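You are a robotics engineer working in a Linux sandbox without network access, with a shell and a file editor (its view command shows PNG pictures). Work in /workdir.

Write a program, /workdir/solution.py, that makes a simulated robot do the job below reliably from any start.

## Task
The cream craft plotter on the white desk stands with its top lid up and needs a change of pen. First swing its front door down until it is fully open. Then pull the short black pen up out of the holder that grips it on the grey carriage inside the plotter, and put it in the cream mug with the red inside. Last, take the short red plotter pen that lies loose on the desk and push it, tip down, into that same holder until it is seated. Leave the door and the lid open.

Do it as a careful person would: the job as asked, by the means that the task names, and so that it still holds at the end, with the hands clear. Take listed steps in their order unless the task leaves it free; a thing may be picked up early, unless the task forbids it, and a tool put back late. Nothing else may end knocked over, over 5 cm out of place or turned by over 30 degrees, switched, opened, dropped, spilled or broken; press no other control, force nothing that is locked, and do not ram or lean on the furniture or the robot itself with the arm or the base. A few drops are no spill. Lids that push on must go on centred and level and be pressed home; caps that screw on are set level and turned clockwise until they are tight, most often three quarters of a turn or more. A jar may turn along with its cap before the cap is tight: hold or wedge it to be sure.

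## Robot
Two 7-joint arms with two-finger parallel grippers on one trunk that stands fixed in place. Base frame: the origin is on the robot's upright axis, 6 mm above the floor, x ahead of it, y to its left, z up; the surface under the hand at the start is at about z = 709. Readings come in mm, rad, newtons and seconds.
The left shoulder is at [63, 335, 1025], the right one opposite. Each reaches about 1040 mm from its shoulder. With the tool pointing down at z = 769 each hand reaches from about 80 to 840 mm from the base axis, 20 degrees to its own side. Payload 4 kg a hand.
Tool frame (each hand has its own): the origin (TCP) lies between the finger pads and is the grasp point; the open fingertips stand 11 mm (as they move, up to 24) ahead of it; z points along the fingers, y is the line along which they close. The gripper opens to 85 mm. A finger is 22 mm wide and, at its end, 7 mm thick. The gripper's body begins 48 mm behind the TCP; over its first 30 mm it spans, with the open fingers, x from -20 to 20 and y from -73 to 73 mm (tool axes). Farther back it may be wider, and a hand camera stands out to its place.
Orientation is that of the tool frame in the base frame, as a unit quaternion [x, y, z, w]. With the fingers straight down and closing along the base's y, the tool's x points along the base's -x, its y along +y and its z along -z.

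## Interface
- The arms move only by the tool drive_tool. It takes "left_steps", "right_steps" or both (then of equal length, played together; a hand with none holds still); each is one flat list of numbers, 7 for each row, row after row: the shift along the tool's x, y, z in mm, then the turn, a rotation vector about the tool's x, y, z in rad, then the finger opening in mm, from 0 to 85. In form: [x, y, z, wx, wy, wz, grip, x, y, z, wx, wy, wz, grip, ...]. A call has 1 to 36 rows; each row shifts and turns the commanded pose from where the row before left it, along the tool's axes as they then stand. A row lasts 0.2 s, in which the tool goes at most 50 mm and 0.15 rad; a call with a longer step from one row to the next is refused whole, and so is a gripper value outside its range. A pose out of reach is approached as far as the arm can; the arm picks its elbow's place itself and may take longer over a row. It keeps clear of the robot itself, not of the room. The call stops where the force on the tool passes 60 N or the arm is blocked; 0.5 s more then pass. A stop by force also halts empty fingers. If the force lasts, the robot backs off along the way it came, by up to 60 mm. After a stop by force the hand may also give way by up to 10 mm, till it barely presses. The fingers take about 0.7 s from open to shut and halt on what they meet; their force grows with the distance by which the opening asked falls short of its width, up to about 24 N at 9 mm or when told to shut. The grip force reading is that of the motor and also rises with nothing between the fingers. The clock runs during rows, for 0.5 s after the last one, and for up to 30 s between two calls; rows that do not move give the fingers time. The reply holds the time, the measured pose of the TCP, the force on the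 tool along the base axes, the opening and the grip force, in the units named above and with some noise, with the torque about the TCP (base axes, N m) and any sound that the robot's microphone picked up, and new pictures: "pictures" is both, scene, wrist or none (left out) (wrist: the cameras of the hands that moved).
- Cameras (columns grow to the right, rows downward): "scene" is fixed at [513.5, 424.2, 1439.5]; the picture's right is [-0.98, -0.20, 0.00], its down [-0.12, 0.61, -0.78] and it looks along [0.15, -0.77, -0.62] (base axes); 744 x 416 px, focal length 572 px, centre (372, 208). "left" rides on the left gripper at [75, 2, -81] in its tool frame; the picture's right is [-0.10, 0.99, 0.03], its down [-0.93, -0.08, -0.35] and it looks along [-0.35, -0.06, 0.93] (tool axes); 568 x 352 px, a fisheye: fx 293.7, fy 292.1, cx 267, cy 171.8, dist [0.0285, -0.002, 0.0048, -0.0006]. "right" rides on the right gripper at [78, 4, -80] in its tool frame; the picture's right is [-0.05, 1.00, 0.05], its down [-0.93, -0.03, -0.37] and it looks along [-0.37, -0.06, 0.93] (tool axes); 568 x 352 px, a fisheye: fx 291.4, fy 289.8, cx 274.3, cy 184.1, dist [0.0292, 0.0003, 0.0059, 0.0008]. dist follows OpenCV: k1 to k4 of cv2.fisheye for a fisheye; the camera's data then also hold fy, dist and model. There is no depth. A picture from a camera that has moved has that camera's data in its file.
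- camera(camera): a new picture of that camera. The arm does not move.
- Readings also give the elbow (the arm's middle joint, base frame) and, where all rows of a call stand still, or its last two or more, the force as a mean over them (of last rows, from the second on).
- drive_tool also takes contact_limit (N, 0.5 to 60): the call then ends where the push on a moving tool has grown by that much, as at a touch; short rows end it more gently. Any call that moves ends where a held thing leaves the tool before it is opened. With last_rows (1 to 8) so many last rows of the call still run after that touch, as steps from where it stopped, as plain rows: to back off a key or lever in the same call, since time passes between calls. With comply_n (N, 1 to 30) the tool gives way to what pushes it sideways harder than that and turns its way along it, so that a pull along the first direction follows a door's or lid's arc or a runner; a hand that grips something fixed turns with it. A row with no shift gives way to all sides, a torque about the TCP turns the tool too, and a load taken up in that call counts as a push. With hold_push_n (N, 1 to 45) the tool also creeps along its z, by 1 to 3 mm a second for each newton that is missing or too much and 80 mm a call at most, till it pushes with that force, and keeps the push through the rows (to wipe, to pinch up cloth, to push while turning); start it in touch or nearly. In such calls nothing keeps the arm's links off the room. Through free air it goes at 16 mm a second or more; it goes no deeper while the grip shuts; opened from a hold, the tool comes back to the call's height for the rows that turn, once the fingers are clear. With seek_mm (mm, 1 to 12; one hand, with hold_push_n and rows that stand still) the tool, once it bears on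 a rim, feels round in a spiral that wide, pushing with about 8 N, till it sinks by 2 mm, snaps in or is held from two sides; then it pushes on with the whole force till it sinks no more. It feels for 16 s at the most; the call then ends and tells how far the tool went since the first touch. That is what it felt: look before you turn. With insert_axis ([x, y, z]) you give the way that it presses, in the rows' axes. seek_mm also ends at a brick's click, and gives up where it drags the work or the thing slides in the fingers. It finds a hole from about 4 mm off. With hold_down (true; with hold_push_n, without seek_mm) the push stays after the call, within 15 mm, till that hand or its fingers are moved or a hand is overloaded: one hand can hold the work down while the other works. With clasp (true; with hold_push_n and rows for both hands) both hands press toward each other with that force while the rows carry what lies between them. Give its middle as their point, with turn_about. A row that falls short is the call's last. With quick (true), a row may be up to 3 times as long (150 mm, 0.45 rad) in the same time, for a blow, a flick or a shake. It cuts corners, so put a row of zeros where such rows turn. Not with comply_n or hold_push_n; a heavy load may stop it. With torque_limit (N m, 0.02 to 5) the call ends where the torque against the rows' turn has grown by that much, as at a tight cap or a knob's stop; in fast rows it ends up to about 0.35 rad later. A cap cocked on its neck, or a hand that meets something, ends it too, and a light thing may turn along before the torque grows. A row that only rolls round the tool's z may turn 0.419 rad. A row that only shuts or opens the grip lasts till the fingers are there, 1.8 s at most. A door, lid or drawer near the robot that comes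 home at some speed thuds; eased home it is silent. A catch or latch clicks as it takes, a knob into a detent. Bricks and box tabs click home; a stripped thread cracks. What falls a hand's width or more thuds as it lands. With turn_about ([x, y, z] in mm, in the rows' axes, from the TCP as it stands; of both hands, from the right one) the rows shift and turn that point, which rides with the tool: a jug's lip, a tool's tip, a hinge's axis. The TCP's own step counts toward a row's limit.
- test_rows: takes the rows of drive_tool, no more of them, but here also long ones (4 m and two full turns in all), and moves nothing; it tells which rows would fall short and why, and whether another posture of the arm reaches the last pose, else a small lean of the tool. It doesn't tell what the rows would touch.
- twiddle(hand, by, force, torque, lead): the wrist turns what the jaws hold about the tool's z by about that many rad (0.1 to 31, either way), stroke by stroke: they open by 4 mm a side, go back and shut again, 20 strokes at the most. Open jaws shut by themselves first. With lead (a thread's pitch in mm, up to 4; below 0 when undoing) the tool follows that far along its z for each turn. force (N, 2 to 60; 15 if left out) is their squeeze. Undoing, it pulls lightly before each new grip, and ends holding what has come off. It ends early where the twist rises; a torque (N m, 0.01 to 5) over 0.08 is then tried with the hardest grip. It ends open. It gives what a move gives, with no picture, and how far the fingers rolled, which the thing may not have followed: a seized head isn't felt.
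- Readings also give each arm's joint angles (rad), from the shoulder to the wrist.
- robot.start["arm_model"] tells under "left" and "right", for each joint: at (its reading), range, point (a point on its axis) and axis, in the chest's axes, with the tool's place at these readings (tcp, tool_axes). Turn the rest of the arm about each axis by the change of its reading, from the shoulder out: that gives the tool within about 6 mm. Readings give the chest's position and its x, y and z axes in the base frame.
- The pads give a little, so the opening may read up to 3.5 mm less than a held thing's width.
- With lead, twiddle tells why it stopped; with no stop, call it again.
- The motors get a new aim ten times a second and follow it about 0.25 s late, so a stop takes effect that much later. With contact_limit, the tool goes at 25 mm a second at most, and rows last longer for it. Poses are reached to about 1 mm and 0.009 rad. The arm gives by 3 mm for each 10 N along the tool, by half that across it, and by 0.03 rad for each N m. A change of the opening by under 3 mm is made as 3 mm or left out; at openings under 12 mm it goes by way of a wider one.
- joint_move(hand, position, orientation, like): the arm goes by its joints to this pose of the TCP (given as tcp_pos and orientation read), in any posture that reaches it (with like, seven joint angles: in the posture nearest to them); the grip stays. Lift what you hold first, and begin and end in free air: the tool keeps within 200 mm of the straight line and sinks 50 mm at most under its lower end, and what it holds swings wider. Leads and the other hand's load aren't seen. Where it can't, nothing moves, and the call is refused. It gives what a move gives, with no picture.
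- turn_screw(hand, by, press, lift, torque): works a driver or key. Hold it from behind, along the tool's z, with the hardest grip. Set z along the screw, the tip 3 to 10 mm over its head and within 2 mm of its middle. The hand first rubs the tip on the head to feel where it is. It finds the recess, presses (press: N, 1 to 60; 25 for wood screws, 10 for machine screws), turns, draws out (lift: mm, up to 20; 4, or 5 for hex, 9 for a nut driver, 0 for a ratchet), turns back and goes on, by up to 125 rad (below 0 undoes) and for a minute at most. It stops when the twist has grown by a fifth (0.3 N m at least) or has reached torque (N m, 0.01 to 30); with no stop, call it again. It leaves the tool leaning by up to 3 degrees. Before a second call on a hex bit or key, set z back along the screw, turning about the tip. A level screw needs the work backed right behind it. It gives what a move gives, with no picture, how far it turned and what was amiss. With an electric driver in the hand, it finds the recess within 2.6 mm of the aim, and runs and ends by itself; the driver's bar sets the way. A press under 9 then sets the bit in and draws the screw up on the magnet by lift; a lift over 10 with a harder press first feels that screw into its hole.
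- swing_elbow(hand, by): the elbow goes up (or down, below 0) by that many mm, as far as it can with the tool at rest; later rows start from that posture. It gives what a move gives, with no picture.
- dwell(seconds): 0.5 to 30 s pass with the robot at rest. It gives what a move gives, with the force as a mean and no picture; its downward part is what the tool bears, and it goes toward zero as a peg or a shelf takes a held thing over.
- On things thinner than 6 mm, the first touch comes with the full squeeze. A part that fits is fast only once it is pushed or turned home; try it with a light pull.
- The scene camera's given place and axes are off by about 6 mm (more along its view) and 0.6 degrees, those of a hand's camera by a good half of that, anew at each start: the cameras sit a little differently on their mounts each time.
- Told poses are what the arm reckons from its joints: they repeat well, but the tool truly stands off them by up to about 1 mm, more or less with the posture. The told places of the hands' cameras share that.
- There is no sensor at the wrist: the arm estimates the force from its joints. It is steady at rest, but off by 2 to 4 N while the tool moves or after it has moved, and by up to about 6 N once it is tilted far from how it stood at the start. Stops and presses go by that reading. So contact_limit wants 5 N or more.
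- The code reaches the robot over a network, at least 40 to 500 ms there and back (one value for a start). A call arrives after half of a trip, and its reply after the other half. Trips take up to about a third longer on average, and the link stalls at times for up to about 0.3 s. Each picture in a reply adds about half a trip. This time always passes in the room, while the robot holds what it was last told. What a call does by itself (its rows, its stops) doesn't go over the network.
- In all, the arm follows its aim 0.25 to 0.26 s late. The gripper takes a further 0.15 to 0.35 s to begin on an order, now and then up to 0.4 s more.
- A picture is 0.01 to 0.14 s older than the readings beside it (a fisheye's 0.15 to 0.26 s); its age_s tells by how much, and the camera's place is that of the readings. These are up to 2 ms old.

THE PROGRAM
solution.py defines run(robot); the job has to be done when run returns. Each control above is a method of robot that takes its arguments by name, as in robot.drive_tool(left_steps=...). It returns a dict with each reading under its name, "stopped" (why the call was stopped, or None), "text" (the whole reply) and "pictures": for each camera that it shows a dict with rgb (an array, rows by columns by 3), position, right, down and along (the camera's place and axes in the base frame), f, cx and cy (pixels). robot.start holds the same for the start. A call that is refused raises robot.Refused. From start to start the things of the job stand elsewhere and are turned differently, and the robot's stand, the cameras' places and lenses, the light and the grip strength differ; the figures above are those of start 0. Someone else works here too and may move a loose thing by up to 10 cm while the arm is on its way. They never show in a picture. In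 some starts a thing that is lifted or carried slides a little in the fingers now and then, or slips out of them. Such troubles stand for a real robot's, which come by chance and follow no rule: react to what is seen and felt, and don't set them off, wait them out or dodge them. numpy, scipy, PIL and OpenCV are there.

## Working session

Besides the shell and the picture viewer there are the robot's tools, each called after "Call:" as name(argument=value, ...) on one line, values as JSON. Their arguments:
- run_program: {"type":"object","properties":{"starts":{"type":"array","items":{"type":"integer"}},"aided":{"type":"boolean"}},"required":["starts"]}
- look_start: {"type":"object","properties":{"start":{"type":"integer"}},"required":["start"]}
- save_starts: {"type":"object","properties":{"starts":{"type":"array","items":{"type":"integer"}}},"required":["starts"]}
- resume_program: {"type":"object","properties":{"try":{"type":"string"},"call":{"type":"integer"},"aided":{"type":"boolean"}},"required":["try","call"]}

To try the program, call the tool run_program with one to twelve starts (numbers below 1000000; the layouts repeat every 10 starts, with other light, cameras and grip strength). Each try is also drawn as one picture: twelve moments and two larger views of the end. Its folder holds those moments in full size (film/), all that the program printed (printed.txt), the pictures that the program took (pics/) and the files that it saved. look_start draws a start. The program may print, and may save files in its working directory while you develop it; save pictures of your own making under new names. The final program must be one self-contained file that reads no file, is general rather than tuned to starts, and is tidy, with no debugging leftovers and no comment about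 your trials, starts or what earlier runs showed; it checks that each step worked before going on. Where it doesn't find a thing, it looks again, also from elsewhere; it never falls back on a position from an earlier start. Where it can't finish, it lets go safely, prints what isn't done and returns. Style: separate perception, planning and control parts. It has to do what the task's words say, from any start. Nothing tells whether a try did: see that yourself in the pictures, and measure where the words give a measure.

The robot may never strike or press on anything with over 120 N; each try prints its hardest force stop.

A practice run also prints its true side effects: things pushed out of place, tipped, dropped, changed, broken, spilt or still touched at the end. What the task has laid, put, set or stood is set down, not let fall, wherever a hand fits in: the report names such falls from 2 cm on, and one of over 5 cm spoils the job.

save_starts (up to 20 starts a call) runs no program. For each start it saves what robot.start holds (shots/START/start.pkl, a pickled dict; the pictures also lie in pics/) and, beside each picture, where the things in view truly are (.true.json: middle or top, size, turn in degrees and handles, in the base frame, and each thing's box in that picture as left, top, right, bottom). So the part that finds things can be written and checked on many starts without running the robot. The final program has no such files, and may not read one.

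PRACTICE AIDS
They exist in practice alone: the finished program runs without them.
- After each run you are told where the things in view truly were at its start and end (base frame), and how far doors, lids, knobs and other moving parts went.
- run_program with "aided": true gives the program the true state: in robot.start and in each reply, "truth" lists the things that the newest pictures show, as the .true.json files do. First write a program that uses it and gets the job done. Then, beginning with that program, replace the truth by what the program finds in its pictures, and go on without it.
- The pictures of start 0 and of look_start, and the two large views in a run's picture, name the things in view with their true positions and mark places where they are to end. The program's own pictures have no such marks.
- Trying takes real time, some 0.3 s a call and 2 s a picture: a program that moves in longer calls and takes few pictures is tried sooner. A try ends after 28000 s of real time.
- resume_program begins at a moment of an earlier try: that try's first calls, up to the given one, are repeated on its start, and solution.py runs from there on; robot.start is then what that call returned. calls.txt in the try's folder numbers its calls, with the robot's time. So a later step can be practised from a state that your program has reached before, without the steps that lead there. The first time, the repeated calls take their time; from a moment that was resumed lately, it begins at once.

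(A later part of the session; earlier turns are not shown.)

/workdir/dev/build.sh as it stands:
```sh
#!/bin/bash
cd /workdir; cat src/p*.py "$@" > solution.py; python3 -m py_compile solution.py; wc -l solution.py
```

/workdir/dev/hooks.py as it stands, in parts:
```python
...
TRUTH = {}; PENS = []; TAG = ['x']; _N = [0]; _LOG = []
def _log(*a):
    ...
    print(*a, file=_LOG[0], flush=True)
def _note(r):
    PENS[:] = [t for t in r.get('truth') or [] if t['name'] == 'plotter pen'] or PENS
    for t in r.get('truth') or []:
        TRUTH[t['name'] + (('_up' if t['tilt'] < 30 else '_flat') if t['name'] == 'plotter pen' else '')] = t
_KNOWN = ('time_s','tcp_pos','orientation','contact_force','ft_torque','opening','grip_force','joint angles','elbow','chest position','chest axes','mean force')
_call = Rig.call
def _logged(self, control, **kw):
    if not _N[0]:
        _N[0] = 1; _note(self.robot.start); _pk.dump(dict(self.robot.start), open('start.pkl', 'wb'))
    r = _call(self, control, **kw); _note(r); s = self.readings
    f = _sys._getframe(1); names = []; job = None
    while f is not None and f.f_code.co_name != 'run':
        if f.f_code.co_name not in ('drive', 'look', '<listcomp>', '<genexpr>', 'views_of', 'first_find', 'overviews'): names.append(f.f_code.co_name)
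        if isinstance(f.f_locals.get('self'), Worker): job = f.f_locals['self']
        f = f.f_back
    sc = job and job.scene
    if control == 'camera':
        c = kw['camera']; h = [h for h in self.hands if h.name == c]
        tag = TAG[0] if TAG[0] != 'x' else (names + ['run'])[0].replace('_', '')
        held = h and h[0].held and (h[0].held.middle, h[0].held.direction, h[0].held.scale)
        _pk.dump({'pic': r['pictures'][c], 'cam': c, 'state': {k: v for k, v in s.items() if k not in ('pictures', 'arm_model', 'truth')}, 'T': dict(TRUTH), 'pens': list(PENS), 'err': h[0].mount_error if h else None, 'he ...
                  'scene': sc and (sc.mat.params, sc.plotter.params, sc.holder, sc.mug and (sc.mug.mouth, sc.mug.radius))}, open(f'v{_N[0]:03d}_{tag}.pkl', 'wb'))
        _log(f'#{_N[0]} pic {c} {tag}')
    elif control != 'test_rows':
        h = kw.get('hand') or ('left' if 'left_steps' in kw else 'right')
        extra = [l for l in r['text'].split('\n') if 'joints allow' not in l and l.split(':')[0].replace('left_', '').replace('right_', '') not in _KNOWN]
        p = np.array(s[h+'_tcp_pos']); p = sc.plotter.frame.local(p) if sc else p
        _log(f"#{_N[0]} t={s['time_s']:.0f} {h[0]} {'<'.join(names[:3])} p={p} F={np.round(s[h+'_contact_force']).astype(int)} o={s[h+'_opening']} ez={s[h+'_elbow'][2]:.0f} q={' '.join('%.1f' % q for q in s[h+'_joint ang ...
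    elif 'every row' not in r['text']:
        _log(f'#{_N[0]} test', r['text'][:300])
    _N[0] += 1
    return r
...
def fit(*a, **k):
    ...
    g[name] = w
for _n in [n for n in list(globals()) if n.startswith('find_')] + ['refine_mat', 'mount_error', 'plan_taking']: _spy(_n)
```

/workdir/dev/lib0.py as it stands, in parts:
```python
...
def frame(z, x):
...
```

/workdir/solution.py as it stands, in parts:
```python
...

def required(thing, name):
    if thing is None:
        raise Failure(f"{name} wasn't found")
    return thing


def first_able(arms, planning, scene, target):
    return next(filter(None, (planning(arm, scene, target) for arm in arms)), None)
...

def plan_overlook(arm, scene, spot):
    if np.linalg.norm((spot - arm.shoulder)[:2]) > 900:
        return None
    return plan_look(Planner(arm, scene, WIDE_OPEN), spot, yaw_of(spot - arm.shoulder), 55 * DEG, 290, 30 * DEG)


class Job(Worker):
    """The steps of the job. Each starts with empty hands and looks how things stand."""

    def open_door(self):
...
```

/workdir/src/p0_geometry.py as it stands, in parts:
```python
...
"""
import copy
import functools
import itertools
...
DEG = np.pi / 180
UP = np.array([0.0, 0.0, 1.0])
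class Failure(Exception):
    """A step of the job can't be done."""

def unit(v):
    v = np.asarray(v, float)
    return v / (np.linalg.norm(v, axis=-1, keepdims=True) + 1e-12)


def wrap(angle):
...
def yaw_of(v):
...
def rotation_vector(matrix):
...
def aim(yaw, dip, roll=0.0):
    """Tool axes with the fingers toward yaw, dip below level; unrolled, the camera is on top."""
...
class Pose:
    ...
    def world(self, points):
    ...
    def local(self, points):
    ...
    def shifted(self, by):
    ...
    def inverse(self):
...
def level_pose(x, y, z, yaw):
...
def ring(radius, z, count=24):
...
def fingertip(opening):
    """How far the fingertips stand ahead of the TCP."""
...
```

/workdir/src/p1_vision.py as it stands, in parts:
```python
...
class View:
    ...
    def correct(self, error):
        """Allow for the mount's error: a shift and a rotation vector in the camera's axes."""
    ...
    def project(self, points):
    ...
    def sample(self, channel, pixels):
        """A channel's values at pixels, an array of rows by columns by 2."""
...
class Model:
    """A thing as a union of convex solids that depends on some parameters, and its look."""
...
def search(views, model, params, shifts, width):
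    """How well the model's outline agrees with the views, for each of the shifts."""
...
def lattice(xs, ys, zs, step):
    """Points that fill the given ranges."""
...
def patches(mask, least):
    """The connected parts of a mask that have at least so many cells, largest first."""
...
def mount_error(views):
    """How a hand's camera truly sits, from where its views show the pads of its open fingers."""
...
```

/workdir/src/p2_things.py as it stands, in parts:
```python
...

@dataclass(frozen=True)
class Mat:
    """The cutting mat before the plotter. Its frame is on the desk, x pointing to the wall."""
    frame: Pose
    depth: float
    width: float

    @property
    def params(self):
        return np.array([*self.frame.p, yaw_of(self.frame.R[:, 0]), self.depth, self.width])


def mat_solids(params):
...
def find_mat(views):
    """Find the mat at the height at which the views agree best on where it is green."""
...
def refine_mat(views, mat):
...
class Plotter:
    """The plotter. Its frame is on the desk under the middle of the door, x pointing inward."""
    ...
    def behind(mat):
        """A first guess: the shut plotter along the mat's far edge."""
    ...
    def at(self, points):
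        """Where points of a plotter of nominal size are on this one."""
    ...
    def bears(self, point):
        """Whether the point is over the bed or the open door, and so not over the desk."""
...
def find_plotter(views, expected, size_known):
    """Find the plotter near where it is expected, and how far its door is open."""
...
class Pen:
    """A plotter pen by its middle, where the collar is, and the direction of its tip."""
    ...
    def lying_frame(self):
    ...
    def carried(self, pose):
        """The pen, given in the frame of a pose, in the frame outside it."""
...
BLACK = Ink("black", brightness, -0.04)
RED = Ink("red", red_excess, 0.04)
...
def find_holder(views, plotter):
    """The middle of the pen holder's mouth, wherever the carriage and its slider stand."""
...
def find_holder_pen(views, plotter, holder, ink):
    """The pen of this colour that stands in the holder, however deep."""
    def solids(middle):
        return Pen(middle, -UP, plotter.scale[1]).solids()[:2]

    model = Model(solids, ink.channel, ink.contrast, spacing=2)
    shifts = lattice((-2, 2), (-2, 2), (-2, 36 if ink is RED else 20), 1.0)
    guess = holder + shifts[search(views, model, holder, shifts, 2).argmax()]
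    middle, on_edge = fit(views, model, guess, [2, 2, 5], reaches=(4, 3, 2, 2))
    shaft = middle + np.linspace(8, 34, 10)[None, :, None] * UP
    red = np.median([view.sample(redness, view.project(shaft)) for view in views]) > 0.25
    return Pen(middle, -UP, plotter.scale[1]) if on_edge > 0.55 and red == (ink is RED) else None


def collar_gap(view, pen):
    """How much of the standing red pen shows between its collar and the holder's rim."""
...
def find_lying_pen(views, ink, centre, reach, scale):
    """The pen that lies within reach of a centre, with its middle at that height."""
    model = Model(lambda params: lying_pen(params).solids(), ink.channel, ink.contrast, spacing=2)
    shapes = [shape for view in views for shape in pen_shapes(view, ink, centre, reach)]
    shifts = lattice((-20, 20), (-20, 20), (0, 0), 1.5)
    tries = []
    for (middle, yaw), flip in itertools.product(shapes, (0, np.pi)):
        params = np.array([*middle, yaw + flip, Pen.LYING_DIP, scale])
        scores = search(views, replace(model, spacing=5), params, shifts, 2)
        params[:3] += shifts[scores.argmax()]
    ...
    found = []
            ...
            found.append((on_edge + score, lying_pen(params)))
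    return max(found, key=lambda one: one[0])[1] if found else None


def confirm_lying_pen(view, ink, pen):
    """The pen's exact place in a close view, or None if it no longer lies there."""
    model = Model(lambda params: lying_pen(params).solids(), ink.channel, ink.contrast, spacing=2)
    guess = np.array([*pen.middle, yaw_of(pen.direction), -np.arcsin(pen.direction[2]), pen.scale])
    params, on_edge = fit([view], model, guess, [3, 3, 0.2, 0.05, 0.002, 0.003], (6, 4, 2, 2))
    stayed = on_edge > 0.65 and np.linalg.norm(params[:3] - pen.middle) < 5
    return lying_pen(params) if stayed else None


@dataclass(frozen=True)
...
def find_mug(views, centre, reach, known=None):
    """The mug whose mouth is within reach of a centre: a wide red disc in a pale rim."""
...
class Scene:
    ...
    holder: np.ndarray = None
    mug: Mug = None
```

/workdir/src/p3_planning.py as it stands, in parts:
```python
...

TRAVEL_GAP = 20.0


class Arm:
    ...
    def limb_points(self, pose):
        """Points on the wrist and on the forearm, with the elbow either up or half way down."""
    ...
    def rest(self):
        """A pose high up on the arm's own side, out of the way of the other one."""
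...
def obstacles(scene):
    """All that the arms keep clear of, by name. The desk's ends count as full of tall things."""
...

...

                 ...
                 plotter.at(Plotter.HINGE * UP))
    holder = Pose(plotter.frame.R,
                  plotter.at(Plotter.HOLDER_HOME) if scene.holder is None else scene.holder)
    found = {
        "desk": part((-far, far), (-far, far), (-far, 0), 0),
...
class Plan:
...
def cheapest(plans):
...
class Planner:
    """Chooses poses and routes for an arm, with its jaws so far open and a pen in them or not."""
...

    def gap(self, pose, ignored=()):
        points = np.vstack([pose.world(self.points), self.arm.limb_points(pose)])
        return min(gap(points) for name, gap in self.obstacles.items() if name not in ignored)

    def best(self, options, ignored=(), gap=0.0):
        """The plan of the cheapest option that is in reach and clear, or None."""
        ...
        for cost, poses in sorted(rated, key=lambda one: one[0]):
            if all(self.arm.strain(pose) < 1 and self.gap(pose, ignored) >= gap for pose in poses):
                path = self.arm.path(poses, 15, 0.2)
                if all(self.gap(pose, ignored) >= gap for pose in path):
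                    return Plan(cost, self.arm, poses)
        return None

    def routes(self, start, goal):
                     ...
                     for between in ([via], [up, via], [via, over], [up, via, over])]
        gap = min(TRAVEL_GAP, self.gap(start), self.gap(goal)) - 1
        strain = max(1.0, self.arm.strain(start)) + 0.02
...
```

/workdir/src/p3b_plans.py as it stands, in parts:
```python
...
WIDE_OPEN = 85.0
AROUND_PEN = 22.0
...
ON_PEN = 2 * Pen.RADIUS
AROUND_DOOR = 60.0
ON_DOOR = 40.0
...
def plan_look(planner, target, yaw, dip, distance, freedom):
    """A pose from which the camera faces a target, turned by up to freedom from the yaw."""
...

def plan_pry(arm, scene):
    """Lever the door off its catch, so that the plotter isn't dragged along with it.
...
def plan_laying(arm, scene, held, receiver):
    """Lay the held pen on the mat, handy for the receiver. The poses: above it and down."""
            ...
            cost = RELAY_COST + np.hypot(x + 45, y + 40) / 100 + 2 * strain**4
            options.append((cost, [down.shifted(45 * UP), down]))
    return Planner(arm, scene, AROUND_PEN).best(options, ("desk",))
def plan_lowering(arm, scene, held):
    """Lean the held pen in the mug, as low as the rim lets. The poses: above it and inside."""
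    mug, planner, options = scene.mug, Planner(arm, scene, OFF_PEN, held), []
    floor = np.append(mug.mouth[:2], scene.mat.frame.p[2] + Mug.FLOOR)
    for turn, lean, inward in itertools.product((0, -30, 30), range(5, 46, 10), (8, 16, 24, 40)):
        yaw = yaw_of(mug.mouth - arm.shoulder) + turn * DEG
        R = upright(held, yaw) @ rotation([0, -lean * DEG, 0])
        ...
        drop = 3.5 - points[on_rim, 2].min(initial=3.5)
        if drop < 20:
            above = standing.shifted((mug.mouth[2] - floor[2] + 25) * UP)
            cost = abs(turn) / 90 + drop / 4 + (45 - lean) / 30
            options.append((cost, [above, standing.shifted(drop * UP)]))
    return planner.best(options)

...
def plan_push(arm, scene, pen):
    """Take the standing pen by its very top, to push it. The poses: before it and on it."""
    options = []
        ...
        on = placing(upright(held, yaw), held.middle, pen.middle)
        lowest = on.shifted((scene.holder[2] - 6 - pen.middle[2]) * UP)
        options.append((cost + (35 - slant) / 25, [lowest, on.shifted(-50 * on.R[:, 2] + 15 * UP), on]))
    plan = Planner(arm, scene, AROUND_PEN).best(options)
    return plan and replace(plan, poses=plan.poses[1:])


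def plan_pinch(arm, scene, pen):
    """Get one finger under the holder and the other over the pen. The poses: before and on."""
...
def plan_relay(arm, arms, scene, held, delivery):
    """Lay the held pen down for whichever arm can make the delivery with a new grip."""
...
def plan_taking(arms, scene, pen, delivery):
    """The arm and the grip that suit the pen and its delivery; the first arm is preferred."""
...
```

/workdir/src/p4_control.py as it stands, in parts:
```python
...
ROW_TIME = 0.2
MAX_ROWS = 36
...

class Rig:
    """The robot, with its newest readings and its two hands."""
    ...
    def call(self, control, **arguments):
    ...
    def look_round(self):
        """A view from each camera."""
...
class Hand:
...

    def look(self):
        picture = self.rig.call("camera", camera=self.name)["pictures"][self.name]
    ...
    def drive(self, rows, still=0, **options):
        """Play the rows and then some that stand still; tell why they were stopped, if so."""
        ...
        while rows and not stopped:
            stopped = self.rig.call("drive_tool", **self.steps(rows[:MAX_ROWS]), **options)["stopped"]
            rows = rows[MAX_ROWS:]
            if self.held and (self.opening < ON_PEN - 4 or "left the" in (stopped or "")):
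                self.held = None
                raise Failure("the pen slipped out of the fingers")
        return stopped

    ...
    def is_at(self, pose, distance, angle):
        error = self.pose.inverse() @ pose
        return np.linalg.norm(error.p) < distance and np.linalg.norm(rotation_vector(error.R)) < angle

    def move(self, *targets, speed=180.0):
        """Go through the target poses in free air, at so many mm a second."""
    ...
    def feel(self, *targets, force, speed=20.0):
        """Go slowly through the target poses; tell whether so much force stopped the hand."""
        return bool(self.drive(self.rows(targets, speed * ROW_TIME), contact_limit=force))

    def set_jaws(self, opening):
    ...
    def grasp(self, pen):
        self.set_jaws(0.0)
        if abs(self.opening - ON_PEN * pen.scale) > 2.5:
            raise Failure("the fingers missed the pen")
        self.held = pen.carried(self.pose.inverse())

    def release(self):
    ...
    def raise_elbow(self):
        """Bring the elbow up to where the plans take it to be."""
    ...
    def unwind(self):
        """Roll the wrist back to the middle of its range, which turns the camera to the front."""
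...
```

```bash
cd /workdir && cp -r src /tmp/src_ctx3 && python3 - <<'EOF'
import re
def sub(f,a,b):
    s=open(f).read(); assert s.count(a)==1,(f,a,s.count(a)); open(f,'w').write(s.replace(a,b))
f='src/p2_things.py'
sub(f,'''    shifts = lattice((-2, 2), (-2, 2), (-2, 36 if ink is RED else 20), 1.0)
    guess = holder + shifts[search(views, model, holder, shifts, 2).argmax()]
    middle, on_edge = fit(views, model, guess, [2, 2, 5], reaches=(4, 3, 2, 2))
''','''    shifts = lattice((0, 0), (0, 0), (-7, 36 if ink is RED else 24), 1.0)
    guess = holder + shifts[search(views, model, holder, shifts, 2).argmax()]
    middle, on_edge = fit(views, model, guess, [0.15, 0.15, 5], reaches=(4, 3, 2, 2))
''')
s=open(f).read()
a=s.index('def confirm_lying_pen'); b=s.index('@dataclass(frozen=True)\nclass Mug')
s=s[:a]+'''def red_extent(view, pen):
    """Where along its axis, from its middle, the red pen in the fingers is seen to begin and end."""
    along = np.arange(-70, 70, 0.25)
    red = view.sample(redness, view.project(pen.middle + along[None, :, None] * pen.direction))[0]
    runs = patches(cv2.morphologyEx((red[None] > 0.2).astype(np.uint8), cv2.MORPH_CLOSE,
                                    np.ones((1, 61))), 40)
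    return along[runs[0][0]][[0, -1]] if runs else np.zeros(2)


'''+s[b:]
s=s.replace("if found else None\n\n\n\n\n@dataclass\nclass Scene",'''if found else None


def mug_stands(view, mug):
    """Whether what the view shows of the mug's rim is where it should be."""
    model = Model(lambda mouth: [ring(mug.radius, 0, 48) + mouth], paleness, -0.12)
    mouth, on_edge = fit([view], model, mug.mouth, [3, 3, 0.2], reaches=(12, 6, 3))
    return on_edge > 0.7 and np.linalg.norm(mouth - mug.mouth) < 8


@dataclass
class Scene''')
open(f,'w').write(s)

f='src/p3_planning.py'
sub(f,'TRAVEL_GAP = 20.0\n','TRAVEL_GAP = 20.0\nCLUTTER_HEIGHT = 55.0\n')
sub(f,'''    def gap(self, pose, ignored=()):
        points = np.vstack([pose.world(self.points), self.arm.limb_points(pose)])
        return min(gap(points) for name, gap in self.obstacles.items() if name not in ignored)
''','''    def gaps(self, pose, ignored=()):
        points = np.vstack([pose.world(self.points), self.arm.limb_points(pose)])
        return np.array([gap(points) for name, gap in self.obstacles.items()
                         if name not in ignored])

    def is_clear(self, poses, gaps, ignored=()):
        return all(np.all(self.gaps(pose, ignored) >= gaps) for pose in poses)
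''')
sub(f,'''            if all(self.arm.strain(pose) < 1 and self.gap(pose, ignored) >= gap for pose in poses):
                path = self.arm.path(poses, 15, 0.2)
                if all(self.gap(pose, ignored) >= gap for pose in path):
                    return Plan(cost, self.arm, poses)
''','''            if (max(map(self.arm.strain, poses)) < 1 and self.is_clear(poses, gap, ignored)
                    and self.is_clear(self.arm.path(poses, 15, 0.2), gap, ignored)):
                return Plan(cost, self.arm, poses)
''')
s=open(f).read()
a=s.index('        gap = min(TRAVEL_GAP, self.gap(start)')
s=s[:a]+'''        ways.sort(key=lambda way: len(way) + sum(np.linalg.norm(b.p - a.p)
                                                 for a, b in zip(way, way[1:])))
        wanted = [CLUTTER_HEIGHT if name == "desk" else TRAVEL_GAP for name in self.obstacles]
        gaps = np.min([wanted, self.gaps(start), self.gaps(goal)], axis=0) - 1
        strain = max(1.0, self.arm.strain(start)) + 0.02
        for least, way in itertools.product((gaps, np.minimum(gaps, gaps / 2)), ways):
            path = self.arm.path(way, 20, 0.12)
            if all(self.arm.strain(pose) < strain for pose in path) and self.is_clear(path, least):
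                yield way[1:]

'''
open(f,'w').write(s)

f='src/p3b_plans.py'
sub(f,'''def plan_pry(arm, scene):''','''def plan_overlook(arm, scene, spot):
    """A pose from which to look down on a spot of the desk."""
    if np.linalg.norm((spot - arm.shoulder)[:2]) > 900:
        return None
    return plan_look(Planner(arm, scene, WIDE_OPEN), spot, yaw_of(spot - arm.shoulder),
                     55 * DEG, 290, 30 * DEG)


def plan_pry(arm, scene):''')
sub(f,'[down.shifted(45 * UP), down]','[down.shifted(60 * UP), down]')
sub(f,'''    """Lean the held pen in the mug, as low as the rim lets. The poses: above it and inside."""
''','''    """Lean the held pen in the mug, as low as the rim lets.

    The poses: with the mug in sight over the fingertips, above it and inside it.
    """
''')
sub(f,'''        if drop < 20:
            above = standing.shifted((mug.mouth[2] - floor[2] + 25) * UP)
            cost = abs(turn) / 90 + drop / 4 + (45 - lean) / 30
            options.append((cost, [above, standing.shifted(drop * UP)]))
''','''        if drop < 35:
            above = standing.shifted((mug.mouth[2] - floor[2] + 25) * UP)
            eye, ahead = above.world([arm.mount.p, [25, 0, fingertip(ON_PEN)]])
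            sighted = eye + (ahead - eye) * (mug.mouth - eye)[2] / (ahead - eye)[2]
            cost = abs(turn) / 90 + drop / 4 + (45 - lean) / 30
            options.append((cost, [above.shifted(mug.mouth - sighted), above,
                                   standing.shifted(drop * UP)]))
''')
sub(f,'''        options.append((cost + (35 - slant) / 25, [lowest, on.shifted(-50 * on.R[:, 2] + 15 * UP), on]))
    plan = Planner(arm, scene, AROUND_PEN).best(options)
    return plan and replace(plan, poses=plan.poses[1:])
''','''        before = on.shifted(-50 * on.R[:, 2] + 15 * UP)
        options.append((cost + (35 - slant) / 25, [before, on, lowest]))
    return Planner(arm, scene, AROUND_PEN).best(options)
''')
sub(f,'''    """Take the standing pen by its very top, to push it. The poses: before it and on it."""''',
'''    """Push the standing pen by its very top. The poses: before it, on it and right down."""''')

f='src/p4_control.py'
sub(f,'''class Rig:''','''class Slip(Failure):
    """A pen has left the fingers unbidden, at a place."""

    def __init__(self, place):
        super().__init__("the pen slipped out of the fingers")
        self.place = place


class Rig:''')
sub(f,'''            stopped = self.rig.call("drive_tool", **self.steps(rows[:MAX_ROWS]), **options)["stopped"]
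            rows = rows[MAX_ROWS:]
            if self.held and (self.opening < ON_PEN - 4 or "left the" in (stopped or "")):
                self.held = None
                raise Failure("the pen slipped out of the fingers")
''','''            reply = self.rig.call("drive_tool", **self.steps(rows[:MAX_ROWS]), **options)
            rows, stopped = rows[MAX_ROWS:], reply["stopped"]
            if self.held and stopped:
                self.rig.call("dwell", seconds=0.5)
            if self.held and self.opening < ON_PEN - 4:
                self.held = None
                raise Slip(self.pose.p)
''')
sub(f,'''        error = self.pose.inverse() @ pose
        return np.linalg.norm(error.p) < distance and np.linalg.norm(rotation_vector(error.R)) < angle
''','''        off = self.pose.inverse() @ pose
        return np.linalg.norm(off.p) < distance and np.linalg.norm(rotation_vector(off.R)) < angle
''')
sub(f,'''        """Go slowly through the target poses; tell whether so much force stopped the hand."""
        return bool(self.drive(self.rows(targets, speed * ROW_TIME), contact_limit=force))
''','''        """Go slowly through the target poses; tell whether something held the hand back.

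        An outstretched arm gives way before it feels much force, so lagging counts as well.
        """
        if self.drive(self.rows(targets, speed * ROW_TIME), contact_limit=force):
            return True
        lag = targets[-1].local(self.pose.p)
        if np.linalg.norm(lag) < 2.5:
            return False
        self.drive([[*lag, 0, 0, 0]], still=1)
        return True
''')
sub(f,'''        if abs(self.opening - ON_PEN * pen.scale) > 2.5:
''','''        if abs(self.opening - ON_PEN * pen.scale) > 2.5:
            self.set_jaws(AROUND_PEN)
''')
sub(f,'''    def look(self):''','''    @property
    def pen(self):
        return self.held.carried(self.pose)

    def look(self):''')
sub('src/p0_geometry.py','import copy\n','import contextlib\nimport copy\n')
sub('src/p0_geometry.py','''def unit(v):''','''def required(thing, name):
    if thing is None:
        raise Failure(f"{name} wasn't found")
    return thing


def unit(v):''')
EOF
cat > src/p5_job.py <<'EOF'

# ======================================================================================
# The job: getting about and finding things
# ======================================================================================


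class Worker:
    """Moves one hand at a time about the workplace, and finds the things in it."""

    def __init__(self, robot):
        self.rig = Rig(robot)
        self.hand, self.scene = None, None
        self.pen_place = None
        self.plotter_in_doubt = False

    @property
    def arms(self):
        """Both arms, the one at work first."""
        return [hand.arm for hand in sorted(self.rig.hands, key=lambda one: one is not self.hand)]

    def first_able(self, planning, *targets):
        return next(filter(None, (planning(arm, self.scene, *targets) for arm in self.arms)), None)

    def travel(self, goal, hand=None):
        hand = hand or self.hand
        if hand.is_at(goal, 1.0, 0.7 * DEG):
            return
        hand.raise_elbow()
        routes = Planner(hand.arm, self.scene, hand.opening, hand.held).routes(hand.pose, goal)
        route = next(filter(hand.can_follow, itertools.islice(routes, 8)), None)
        hand.move(*required(route, f"a clear way for the {hand.name} hand"))

    @contextlib.contextmanager
    def leaving_by(self, *poses):
        """Work among things, and go out through these poses however the work ends."""
        try:
            yield
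        finally:
            self.hand.move(*poses, speed=60)

    def use(self, arm):
        """Work with this arm from now on, with the other one out of its way."""
        if self.hand is None or self.hand.arm is not arm:
            idle, chosen = sorted(self.rig.hands, key=lambda hand: hand.arm is arm)
            self.travel(idle.arm.rest, idle)
            self.hand = chosen

    def begin(self, plan, purpose):
        """Make the plan's arm ready, and give the plan's poses."""
        if plan is None:
            raise Failure(f"no hand has room to {purpose}")
        self.use(plan.arm)
        if self.hand.mount_error is None:
            self.calibrate()
        return plan.poses

    def bearing(self, spot):
        """The direction from the shoulder to a spot, in degrees against the plotter's."""
        return wrap(yaw_of(spot - self.hand.arm.shoulder) - self.scene.plotter.yaw) / DEG

    def views_of(self, target, angles, freedom=30):
        """Look at a target from each bearing, dip and distance that is in reach."""
        for bearing, dip, distance in angles:
            planner = Planner(self.hand.arm, self.scene, self.hand.opening, self.hand.held)
            plan = plan_look(planner, target, self.scene.plotter.yaw + bearing * DEG, dip * DEG,
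                             distance, freedom * DEG)
            if plan:
                self.travel(plan.poses[0])
                yield self.hand.look()

    @staticmethod
    def first_find(finder, views, least):
        """Take more and more of the views, until the newest ones let the finder succeed."""
        taken = []
        for view in views:
            taken.append(view)
            found = finder(taken[-least:]) if len(taken) >= least else None
            if found is not None:
                return found
        return None

    def overviews(self):
        mat = self.scene.mat.frame
        yield from self.views_of(mat.world([20, 0, 0]), [(0, 62, 340)])
        yield from self.views_of(mat.world([130, -20, 45]), [
            (10, 40, 400), (-15, 20, 370), (-20, 50, 330), (15, 30, 330)])

    def calibrate(self):
        """Find out how the hand's camera sits, in views of the mat, and give those views."""
        def corrected(views):
            self.hand.mount_error = error = mount_error(views)
            return None if error is None else [view.correct(error) for view in views]

        self.hand.set_jaws(WIDE_OPEN)
        return required(self.first_find(corrected, self.overviews(), 3), "the camera's seat")

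    def locate_mat(self):
        mat = find_mat(self.rig.look_round())
        for hand in self.rig.hands:
            hand.unwind()
        mat = mat or find_mat(self.rig.look_round())
        for turn in (0, 35, -35):
            if mat is None:
                for hand in self.rig.hands:
                    hand.move(Pose(aim(turn * DEG, 45 * DEG), hand.arm.rest.p + [100, 0, 0]))
                mat = find_mat(self.rig.look_round())
        return required(mat, "the cutting mat")

    def survey(self):
        """Find the mat, the plotter behind it and the mug."""
        mat = self.locate_mat()
        self.scene = Scene(mat, Plotter.behind(mat))
        door_end = self.scene.plotter.at([0, Plotter.BAY_END, 0])
        self.use(min(self.arms, key=lambda arm: np.linalg.norm(arm.shoulder - door_end)))
        views = self.calibrate()
        self.scene.mat = required(refine_mat(views, mat), "the cutting mat")
        self.scene.plotter = Plotter.behind(self.scene.mat)
        self.locate_plotter(views[1:])
        self.locate_mug()

    def locate_plotter(self, first_views=()):
        """Find the plotter and its door anew; with first views from afar, its size as well."""
        expected = self.scene.plotter
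        views = self.views_of(expected.at([30, 0, 80]), [
            (0, 25, 300), (-20, 35, 330), (20, 30, 330), (-10, 15, 360)])
        self.scene.plotter = required(self.first_find(
            lambda views: find_plotter(views, expected, size_known=not first_views),
            itertools.chain(first_views, views), 3 if first_views else 2), "the plotter")
        self.plotter_in_doubt = False

    def locate_mug(self):
        """Look for the mug where it last stood, and then all over the desk."""
        spots = [self.scene.mat.frame.world([x, y, 98])
                 for x, y in ((-40, -300), (-150, -420), (0, 0), (0, 300))]
        for spot in ([self.scene.mug.mouth] if self.scene.mug else []) + spots:
            bearing = self.bearing(spot)
            views = self.views_of(spot, [(bearing - 10, 35, 330), (bearing + 20, 50, 250)])
            mug = self.first_find(functools.partial(find_mug, centre=spot, reach=300), views, 2)
            if mug:
                self.scene.mug = mug
                return
        raise Failure("the mug wasn't found")

    def inspect_holder(self, ink):
        """Find the holder; give the pen of this colour in it, or None, and the lowest view."""
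        def contents(views):
            holder = find_holder(views, self.scene.plotter)
            if holder is None:
                return None
            self.scene.holder = holder
            return (find_holder_pen(views, self.scene.plotter, holder, ink),
                    min(views, key=lambda view: view.pose.p[2]))

        expected = Pen(self.scene.likely_holder, -UP, self.scene.plotter.scale[1])
        self.begin(self.first_able(plan_push, expected), "reach the holder")
        self.hand.set_jaws(WIDE_OPEN)
        if self.plotter_in_doubt:
            self.locate_plotter()
        views = self.views_of(expected.middle, [
            (-5, 32, 180), (-40, 22, 190), (-10, 10, 170), (-25, 35, 240), (-30, 12, 220)], 24)
        return required(self.first_find(contents, views, 3), "the pen holder")

    def pen_in_view(self, view, ink, spot, reach):
        """The pen that lies within reach of a spot, on the desk or on the plotter's bed or door."""
        plotter, scale = self.scene.plotter, self.scene.plotter.scale[1]
        for raised in (False, True):
            level = plotter.at(raised * Plotter.BED * UP)[2] + Pen.COLLAR * scale
            pen = find_lying_pen([view], ink, np.append(spot[:2], level), reach, scale)
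            if pen and plotter.bears(pen.middle) == raised:
                return pen
        return None

    def locate_pen(self, ink):
        """Look for a lying pen where it last was, and then all over the desk."""
        spots = [self.scene.mat.frame.world([x, y, 0]) for x, y in (
            (-190, -390), (0, -120), (170, -60), (30, -350), (0, 170), (-250, -520))]
        if self.pen_place is not None:
            spots.insert(0, np.append(self.pen_place[:2], self.scene.mat.frame.p[2]))
        for spot in spots:
            plan = self.first_able(plan_overlook, spot)
            if plan:
                overlook, = self.begin(plan, "look for the pen")
                self.travel(overlook)
                self.hand.set_jaws(WIDE_OPEN)
                pen = self.pen_in_view(self.hand.look(), ink, spot, 260)
                if pen:
                    self.pen_place = pen.middle
                    return pen
        raise Failure(f"the {ink.name} pen wasn't found")


# ======================================================================================
# The job: its steps
# ======================================================================================

ATTEMPTS = 6
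DOOR_OPEN = 85 * DEG
SEATED_WITHIN = 2.0
SHUT_GAP = 6.0


class Job(Worker):
    """The steps of the job. Each starts with empty hands and looks how things stand."""

    def open_door(self):
        self.hand.set_jaws(WIDE_OPEN)
        if self.plotter_in_doubt:
            self.locate_plotter()
        for _ in range(3):
            if self.scene.plotter.door_angle < 5 * DEG:
                self.pry_door()
            elif self.scene.plotter.door_angle < DOOR_OPEN:
                self.lower_door()
            self.hand.set_jaws(WIDE_OPEN)
            self.locate_plotter()
            if self.scene.plotter.door_angle >= DOOR_OPEN:
                return
        raise Failure("the door doesn't come down")

    def pry_door(self):
        above, begun, turned, pulled, lifted = self.begin(
            cheapest(plan_pry(arm, self.scene) for arm in self.arms), "open the door")
        self.hand.set_jaws(AROUND_DOOR)
        self.travel(above)
        if self.hand.feel(begun, force=9):
            self.hand.move(above, speed=60)
            raise Failure("the fingers didn't get round the door")
        self.hand.set_jaws(ON_DOOR)
        self.hand.move(turned, speed=3)
        self.hand.set_jaws(AROUND_DOOR)
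        self.hand.feel(pulled, force=9)
        self.hand.move(self.hand.pose.shifted(lifted.p - pulled.p), speed=80)

    def lower_door(self):
        above, *arc = self.begin(self.first_able(plan_sweep), "lower the door")
        self.hand.set_jaws(0.0)
        self.travel(above)
        self.hand.feel(*arc, force=12)
        self.hand.move(self.hand.pose.shifted(70 * UP), speed=80)

    def pull_out(self, pen):
        back, lifted, before, on = self.begin(
            plan_taking(self.arms, self.scene, pen, plan_lowering), "pull the pen out")
        self.hand.set_jaws(AROUND_PEN)
        self.travel(before)
        if self.hand.feel(on, force=8, speed=25):
            self.hand.move(before, speed=60)
            raise Failure("the fingers didn't get round the pen")
        with self.leaving_by(lifted, back):
            self.hand.grasp(pen)
            self.hand.move(lifted, speed=30)

    def pick_up(self, ink, delivery):
        """Take a lying pen, making sure of its place twice on the way down."""
        pen = self.locate_pen(ink)
        high, low, on = self.begin(plan_taking(self.arms, self.scene, pen, delivery),
                                   f"pick up the {ink.name} pen")
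        correction = level_pose(0, 0, 0, 0)
        for go, pose in ((self.travel, high), (self.hand.move, low)):
            go(correction @ pose)
            seen = self.pen_in_view(self.hand.look(), ink, pen.middle, 70)
            if not seen or np.linalg.norm([seen.middle - pen.middle, seen.tip - pen.tip]) > 20:
                self.hand.move(high)
                raise Failure(f"the {ink.name} pen is no longer where it was")
            correction = seen.lying_frame @ pen.lying_frame.inverse()
            self.hand.set_jaws(AROUND_PEN)
        on = correction @ on
        with self.leaving_by(on.shifted(60 * UP)):
            self.hand.feel(on.shifted(15 * UP), on.shifted(-4 * UP), force=6, speed=10)
            if self.hand.pose.p[2] > on.p[2] + 5:
                raise Failure("something is in the fingers' way")
            self.hand.move(self.hand.pose.shifted(0.5 * UP), speed=20)
            self.hand.grasp(seen)
            self.grasped_extent = red_extent(self.hand.look(), self.hand.pen)

    def lay_down(self, plan):
        above, down = self.begin(plan, "lay the pen down")
        self.travel(above)
        with self.leaving_by(above):
            self.hand.feel(down.shifted(-2 * UP), force=6, speed=15)
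            self.hand.move(self.hand.pose.shifted(0.5 * UP), speed=20)
            self.pen_place = self.hand.pen.middle
            self.hand.release()

    def bring(self, ink, delivery):
        """Get the pen into a hand that can make the delivery, if need be by way of the mat."""
        for _ in range(3):
            if not self.hand.held:
                self.pick_up(ink, delivery)
            arm, held = self.hand.arm, self.hand.held
            plan = delivery(arm, self.scene, held)
            if plan:
                return plan.poses
            self.lay_down(plan_relay(arm, self.arms, self.scene, held, delivery))
        raise Failure(f"no hand gets a good grip on the {ink.name} pen")

    def stow_black_pen(self):
        pen, _ = self.inspect_holder(BLACK)
        if pen:
            self.pull_out(pen)
        for _ in range(4):
            sighting, above, inside = self.bring(BLACK, plan_lowering)
            self.travel(sighting)
            expected = self.scene.mug
            self.scene.mug = find_mug([self.hand.look()], expected.mouth, 160, expected) or expected
            if self.scene.mug is expected:
                self.locate_mug()
                continue
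            shift = self.scene.mug.mouth - expected.mouth
            if np.linalg.norm(shift) < 8 and self.set_in_mug(above.shifted(shift),
                                                             inside.shifted(shift)):
                self.hand.move(sighting)
                self.hand.set_jaws(WIDE_OPEN)
                self.hand.look()
                return
        raise Failure("the pen doesn't get into the mug")

    def set_in_mug(self, above, inside):
        """Let go of the pen only if it is down in the mug; tell whether it was."""
        self.hand.move(above)
        with self.leaving_by(above):
            self.hand.feel(inside, force=6, speed=25)
            if self.hand.is_at(inside, 12, 5 * DEG) and mug_stands(self.hand.look(), self.scene.mug):
                self.hand.release()
        return self.hand.held is None

    def insert_red_pen(self):
        if self.inspect_holder(RED)[0]:
            return
        before, over, deep = self.bring(RED, plan_insertion)
        self.travel(before)
        with self.leaving_by(over, before):
            self.hand.move(over, speed=60)
            slid = red_extent(self.hand.look(), self.hand.pen) - self.grasped_extent
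            if abs(slid).max() > 4:
                raise Failure("the red pen has shifted in the fingers")
            self.hand.feel(deep, force=10, speed=15)
            if red_extent(self.hand.look(), self.hand.pen)[1] > 30:
                raise Failure("the red pen didn't go into the holder")
            self.hand.release()

    def measure_seat(self):
        """The red pen in the holder, its height over its seat and the gap under its collar."""
        pen, view = self.inspect_holder(RED)
        required(pen, "the red pen in the holder")
        return pen, pen.middle[2] - self.scene.holder[2], collar_gap(view, pen)

    def push_down(self, pen, then_up):
        """Push the standing pen as deep as it goes and draw it up by so much; give its place."""
        before, on, lowest = self.begin(self.first_able(plan_push, pen), "push the pen")
        self.hand.set_jaws(AROUND_PEN)
        self.travel(before)
        with self.leaving_by(before):
            if self.hand.feel(on, force=8, speed=25):
                raise Failure("the fingers didn't get round the pen")
            self.hand.grasp(pen)
            try:
                self.hand.feel(lowest.shifted(-8 * UP), force=15, speed=10)
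                self.hand.feel(self.hand.pose.shifted(then_up * UP), force=8, speed=10)
                return self.hand.pen
            finally:
                self.hand.release()

    def pinch_home(self):
        """Squeeze the pen and its holder together; tell whether they came as close as they can.

        The holder may sink on its slide before the pen is seated, until the tip stands on the
        bed. Then it is first drawn up by the pen, so that a finger fits under it.
        """
        pen, rise, gap = self.measure_seat()
        if gap > SHUT_GAP and gap - rise > 3:
            pen = self.push_down(pen, Plotter.HOLDER_TRAVEL)
        elif rise > 10:
            pen = self.push_down(pen, 0.0)
        plan = self.first_able(plan_pinch, pen)
        if plan is None:
            return False
        before, on = self.begin(plan, "press the pen home")
        self.hand.set_jaws(WIDE_OPEN)
        self.travel(before)
        with self.leaving_by(before):
            if self.hand.feel(on, force=8):
                return False
            self.hand.set_jaws(55.0)
            width = self.hand.opening
            self.hand.set_jaws(WIDE_OPEN)
        return abs(width - 68.2 * pen.scale) < SEATED_WITHIN

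    def seat_red_pen(self):
        if not (self.pinch_home() or self.pinch_home()):
            self.push_down(self.measure_seat()[0], 0.0)
        _, rise, gap = self.measure_seat()
        if rise > SEATED_WITHIN or gap > SHUT_GAP:
            raise Failure("the red pen still stands proud of its holder")

    def clear_hand(self):
        """Get the hand at work empty and into free air."""
        hand = self.hand
        if hand is None:
            return
        rise = self.scene.plotter.at(Plotter.TOP * UP)[2] - hand.pose.p[2]
        if rise > 0:
            hand.move(hand.pose.shifted(rise * UP), speed=60)
        if hand.held:
            self.lay_down(plan_laying(hand.arm, self.scene, hand.held, hand.arm))

    def withdraw(self):
        if self.hand:
            self.travel(self.hand.arm.rest)

    def attempt(self, step):
        """Try a step until it works; tell whether it did."""
        self.pen_place = None
        for count in range(ATTEMPTS):
            try:
                if count or (self.hand and self.hand.held):
                    self.clear_hand()
                step()
                return True
            except Failure as failure:
                print(f"Trouble: {failure}.")
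                self.plotter_in_doubt = True
                if isinstance(failure, Slip):
                    self.pen_place = failure.place
        return False


def run(robot):
    job = Job(robot)
    steps = [(job.survey, "finding the plotter and the mug"),
             (job.open_door, "opening the door"),
             (job.stow_black_pen, "putting the black pen in the mug"),
             (job.insert_red_pen, "putting the red pen in the holder"),
             (job.seat_red_pen, "seating the red pen")]
    undone = [name for _, name in itertools.dropwhile(lambda one: job.attempt(one[0]), steps)]
    job.attempt(job.withdraw)
    print(f"Not done: {', '.join(undone)}." if undone else "The pen is changed.")
EOF
python3 - <<'EOF'
def sub(f,a,b):
    s=open(f).read(); assert s.count(a)==1,(f,a,s.count(a)); open(f,'w').write(s.replace(a,b))
import os; os.chdir('/workdir')
sub('src/p2_things.py','''    mug: Mug = None
''','''    mug: Mug = None

    @property
    def likely_holder(self):
        return self.plotter.at(Plotter.HOLDER_HOME) if self.holder is None else self.holder
''')
sub('src/p3_planning.py','''    holder = Pose(plotter.frame.R,
                  plotter.at(Plotter.HOLDER_HOME) if scene.holder is None else scene.holder)
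''','''    holder = Pose(plotter.frame.R, scene.likely_holder)
''')
sub('src/p3b_plans.py','lowest = on.shifted((scene.holder[2] - 6','lowest = on.shifted((scene.likely_holder[2] - 6')
EOF
cat > dev/ed.py <<'EOF'
import os; os.chdir('/workdir')
def sub(f,a,b):
    if not f.startswith(('src','dev')):
        import glob; f=glob.glob('src/'+f+'_*.py')[0]
    s=open(f).read(); assert s.count(a)==1,(f,a,s.count(a)); open(f,'w').write(s.replace(a,b))
EOF
dev/build.sh
```

```text
1759 solution.py
```

```bash
cd /workdir && wc -l src/* && python3 - <<'EOF'
exec(open('/workdir/dev/ed.py').read())
sub('dev/hooks.py',"""        _log(f"#{_N[0]} t=""","""        hd = [x for x in self.hands if x.name == h][0]; tp = [t for t in r.get('truth') or [] if t['name'] == 'plotter pen']
        if hd.held and tp:
            t = min(tp, key=lambda t: np.linalg.norm(t['centre'] - hd.pen.middle))
            extra.append(f"held off {hd.pose.local(t['centre']) - hd.held.middle} tilt {t['tilt']} vs {np.arccos(-hd.pen.direction[2]) / DEG:.0f}")
        _log(f"#{_N[0]} t=""")
sub('dev/hooks.py',"""def _note(r):
""","""def _note(r):
    for t in r.get('truth') or []:
        o = TRUTH.get(t['name'])
        if o and 'centre' in t and np.linalg.norm(np.subtract(t['centre'], o['centre'])) > 4: _log('   MOVED', t['name'], o['centre'], t['centre'])
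""")
sub('dev/hooks.py',"['refine_mat', 'mount_error', 'plan_taking']","['refine_mat', 'mount_error', 'plan_taking', 'mug_stands', 'red_extent', 'collar_gap', 'plan_pinch', 'plan_lowering']")
sub('dev/hooks.py',"'first_find', 'overviews')","'first_find', 'overviews', 'leaving_by', '__exit__', 'attempt', '<lambda>')")
EOF
cat >> dev/t_plan.py <<'EOF'
    o=[]
    for a in A:
        for rise in (3,10):
            p=Pen(H+rise*UP,-UP,P.scale[1]); r=plan_push(a,So,p); q=plan_pinch(a,So,p)
            o.append('%s%d push %s pinch %s'%('LR'[A.index(a)],rise,r and yd(r.poses[1]),q and yd(q.poses[1])))
    print('    ',' | '.join(o))
EOF
python3 dev/t_plan.py; dev/build.sh dev/hooks.py
```

```text
  151 src/p0_geometry.py
  270 src/p1_vision.py
  341 src/p2_things.py
  193 src/p3_planning.py
  217 src/p3b_plans.py
  150 src/p4_control.py
  437 src/p5_job.py
 1759 total
1964
0 pry 1.3 [636, 628, 608, 557, 566] | black R25 1.2 (10,70)tip0 | red+1 R0 1.8 (-20,0)tip24 | red-1 R0 1.7 (-20,0)tip24 t4.5
     L3 push (-25,25) pinch (-25,25) | L10 push (-25,25) pinch (-25,25) | R3 push (-20,35) pinch (-25,25) | R10 push (-20,35) pinch (-25,25)
1 pry 1.6 [572, 566, 553, 503, 508] | black L35 0.9 (-42,70)tip2 | red+1 R0 2.0 (-20,0)tip22 | red-1 R0 1.9 (-20,0)tip22 t4.7
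     L3 push (-25,35) pinch (-25,25) | L10 push (-25,35) pinch (-25,25) | R3 push (-20,35) pinch (-25,25) | R10 push (-20,35) pinch (-25,25)
2 pry 0.2 [545, 533, 464, 428, 443] | black L25 4.9 (-68,40)tip14 | red+1 R-30 10.4 L0 0.6 (-25,0)tip25 | red-1 R160 8.2 L0 0.8 (-25,0)tip25 t4.3
     L3 push (-25,35) pinch (-30,25) | L10 push (-25,35) pinch (-10,25) | R3 push None pinch None | R10 push None pinch None
3 pry 1.4 [551, 540, 522, 471, 483] | black L25 0.5 (-44,60)tip0 | red+1 R0 1.9 (-20,0)tip24 | red-1 R0 1.9 (-20,0)tip24 t4.6
     L3 push (-25,35) pinch (-25,25) | L10 push (-25,35) pinch (-25,25) | R3 push (-20,35) pinch (-25,25) | R10 push (-20,35) pinch (-20,25)
4 pry 1.6 [663, 656, 646, 595, 603] | black L25 4.1 (-34,50)tip10 | red+1 R0 3.1 (-10,0)tip24 | red-1 L0 2.2 (-25,0)tip24 t6.9
     L3 push (-25,25) pinch (-25,25) | L10 push (-25,25) pinch (-25,25) | R3 push (-10,25) pinch (-5,25) | R10 push (-10,25) pinch None
5 pry 1.5 [653, 645, 632, 581, 590] | black L25 0.9 (-39,60)tip0 | red+1 R170 7.7 L0 1.1 (-25,0)tip24 | red-1 L10 3.3 (-25,10)tip24 t16.5
     L3 push (-25,25) pinch (-25,25) | L10 push (-25,25) pinch (-25,25) | R3 push None pinch None | R10 push None pinch None
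6 pry 0.1 [589, 581, 504, 475, 484] | black L25 6.1 (-72,40)tip11 | red+1 R-30 20.8 L0 1.4 (-35,0)tip23 | red-1 R160 18.6 L0 2.0 (-35,0)tip23 t5.6
     L3 push (-30,25) pinch (-40,25) | L10 push (-30,25) pinch (-40,25) | R3 push None pinch None | R10 push None pinch None
7 pry 1.7 [547, 539, 525, 474, 483] | black L35 0.5 (-44,70)tip0 | red+1 R0 2.5 (-10,0)tip23 | red-1 R0 2.5 (-10,0)tip23 t5.8
     L3 push (-25,35) pinch (-25,25) | L10 push (-25,35) pinch (-25,25) | R3 push (-10,35) pinch (-10,25) | R10 push (-10,35) pinch (-15,25)
8 pry 1.3 [576, 568, 548, 498, 507] | black L35 1.2 (-45,60)tip2 | red+1 R0 2.7 (-10,0)tip23 | red-1 R0 2.7 (-10,0)tip23 t6.2
     L3 push (-25,35) pinch (-25,25) | L10 push (-25,35) pinch (-25,25) | R3 push (-10,35) pinch (-10,25) | R10 push (-10,35) pinch (-15,25)
9 pry 1.9 [605, 594, 588, 537, 549] | black L25 0.5 (-35,60)tip0 | red+1 R0 2.4 (-10,0)tip25 | red-1 R0 2.3 (-10,0)tip25 t6.0
     L3 push (-25,35) pinch (-25,25) | L10 push (-25,35) pinch (-10,25) | R3 push (-10,35) pinch (-15,25) | R10 push (-10,35) pinch (-10,25)
1822 solution.py
```

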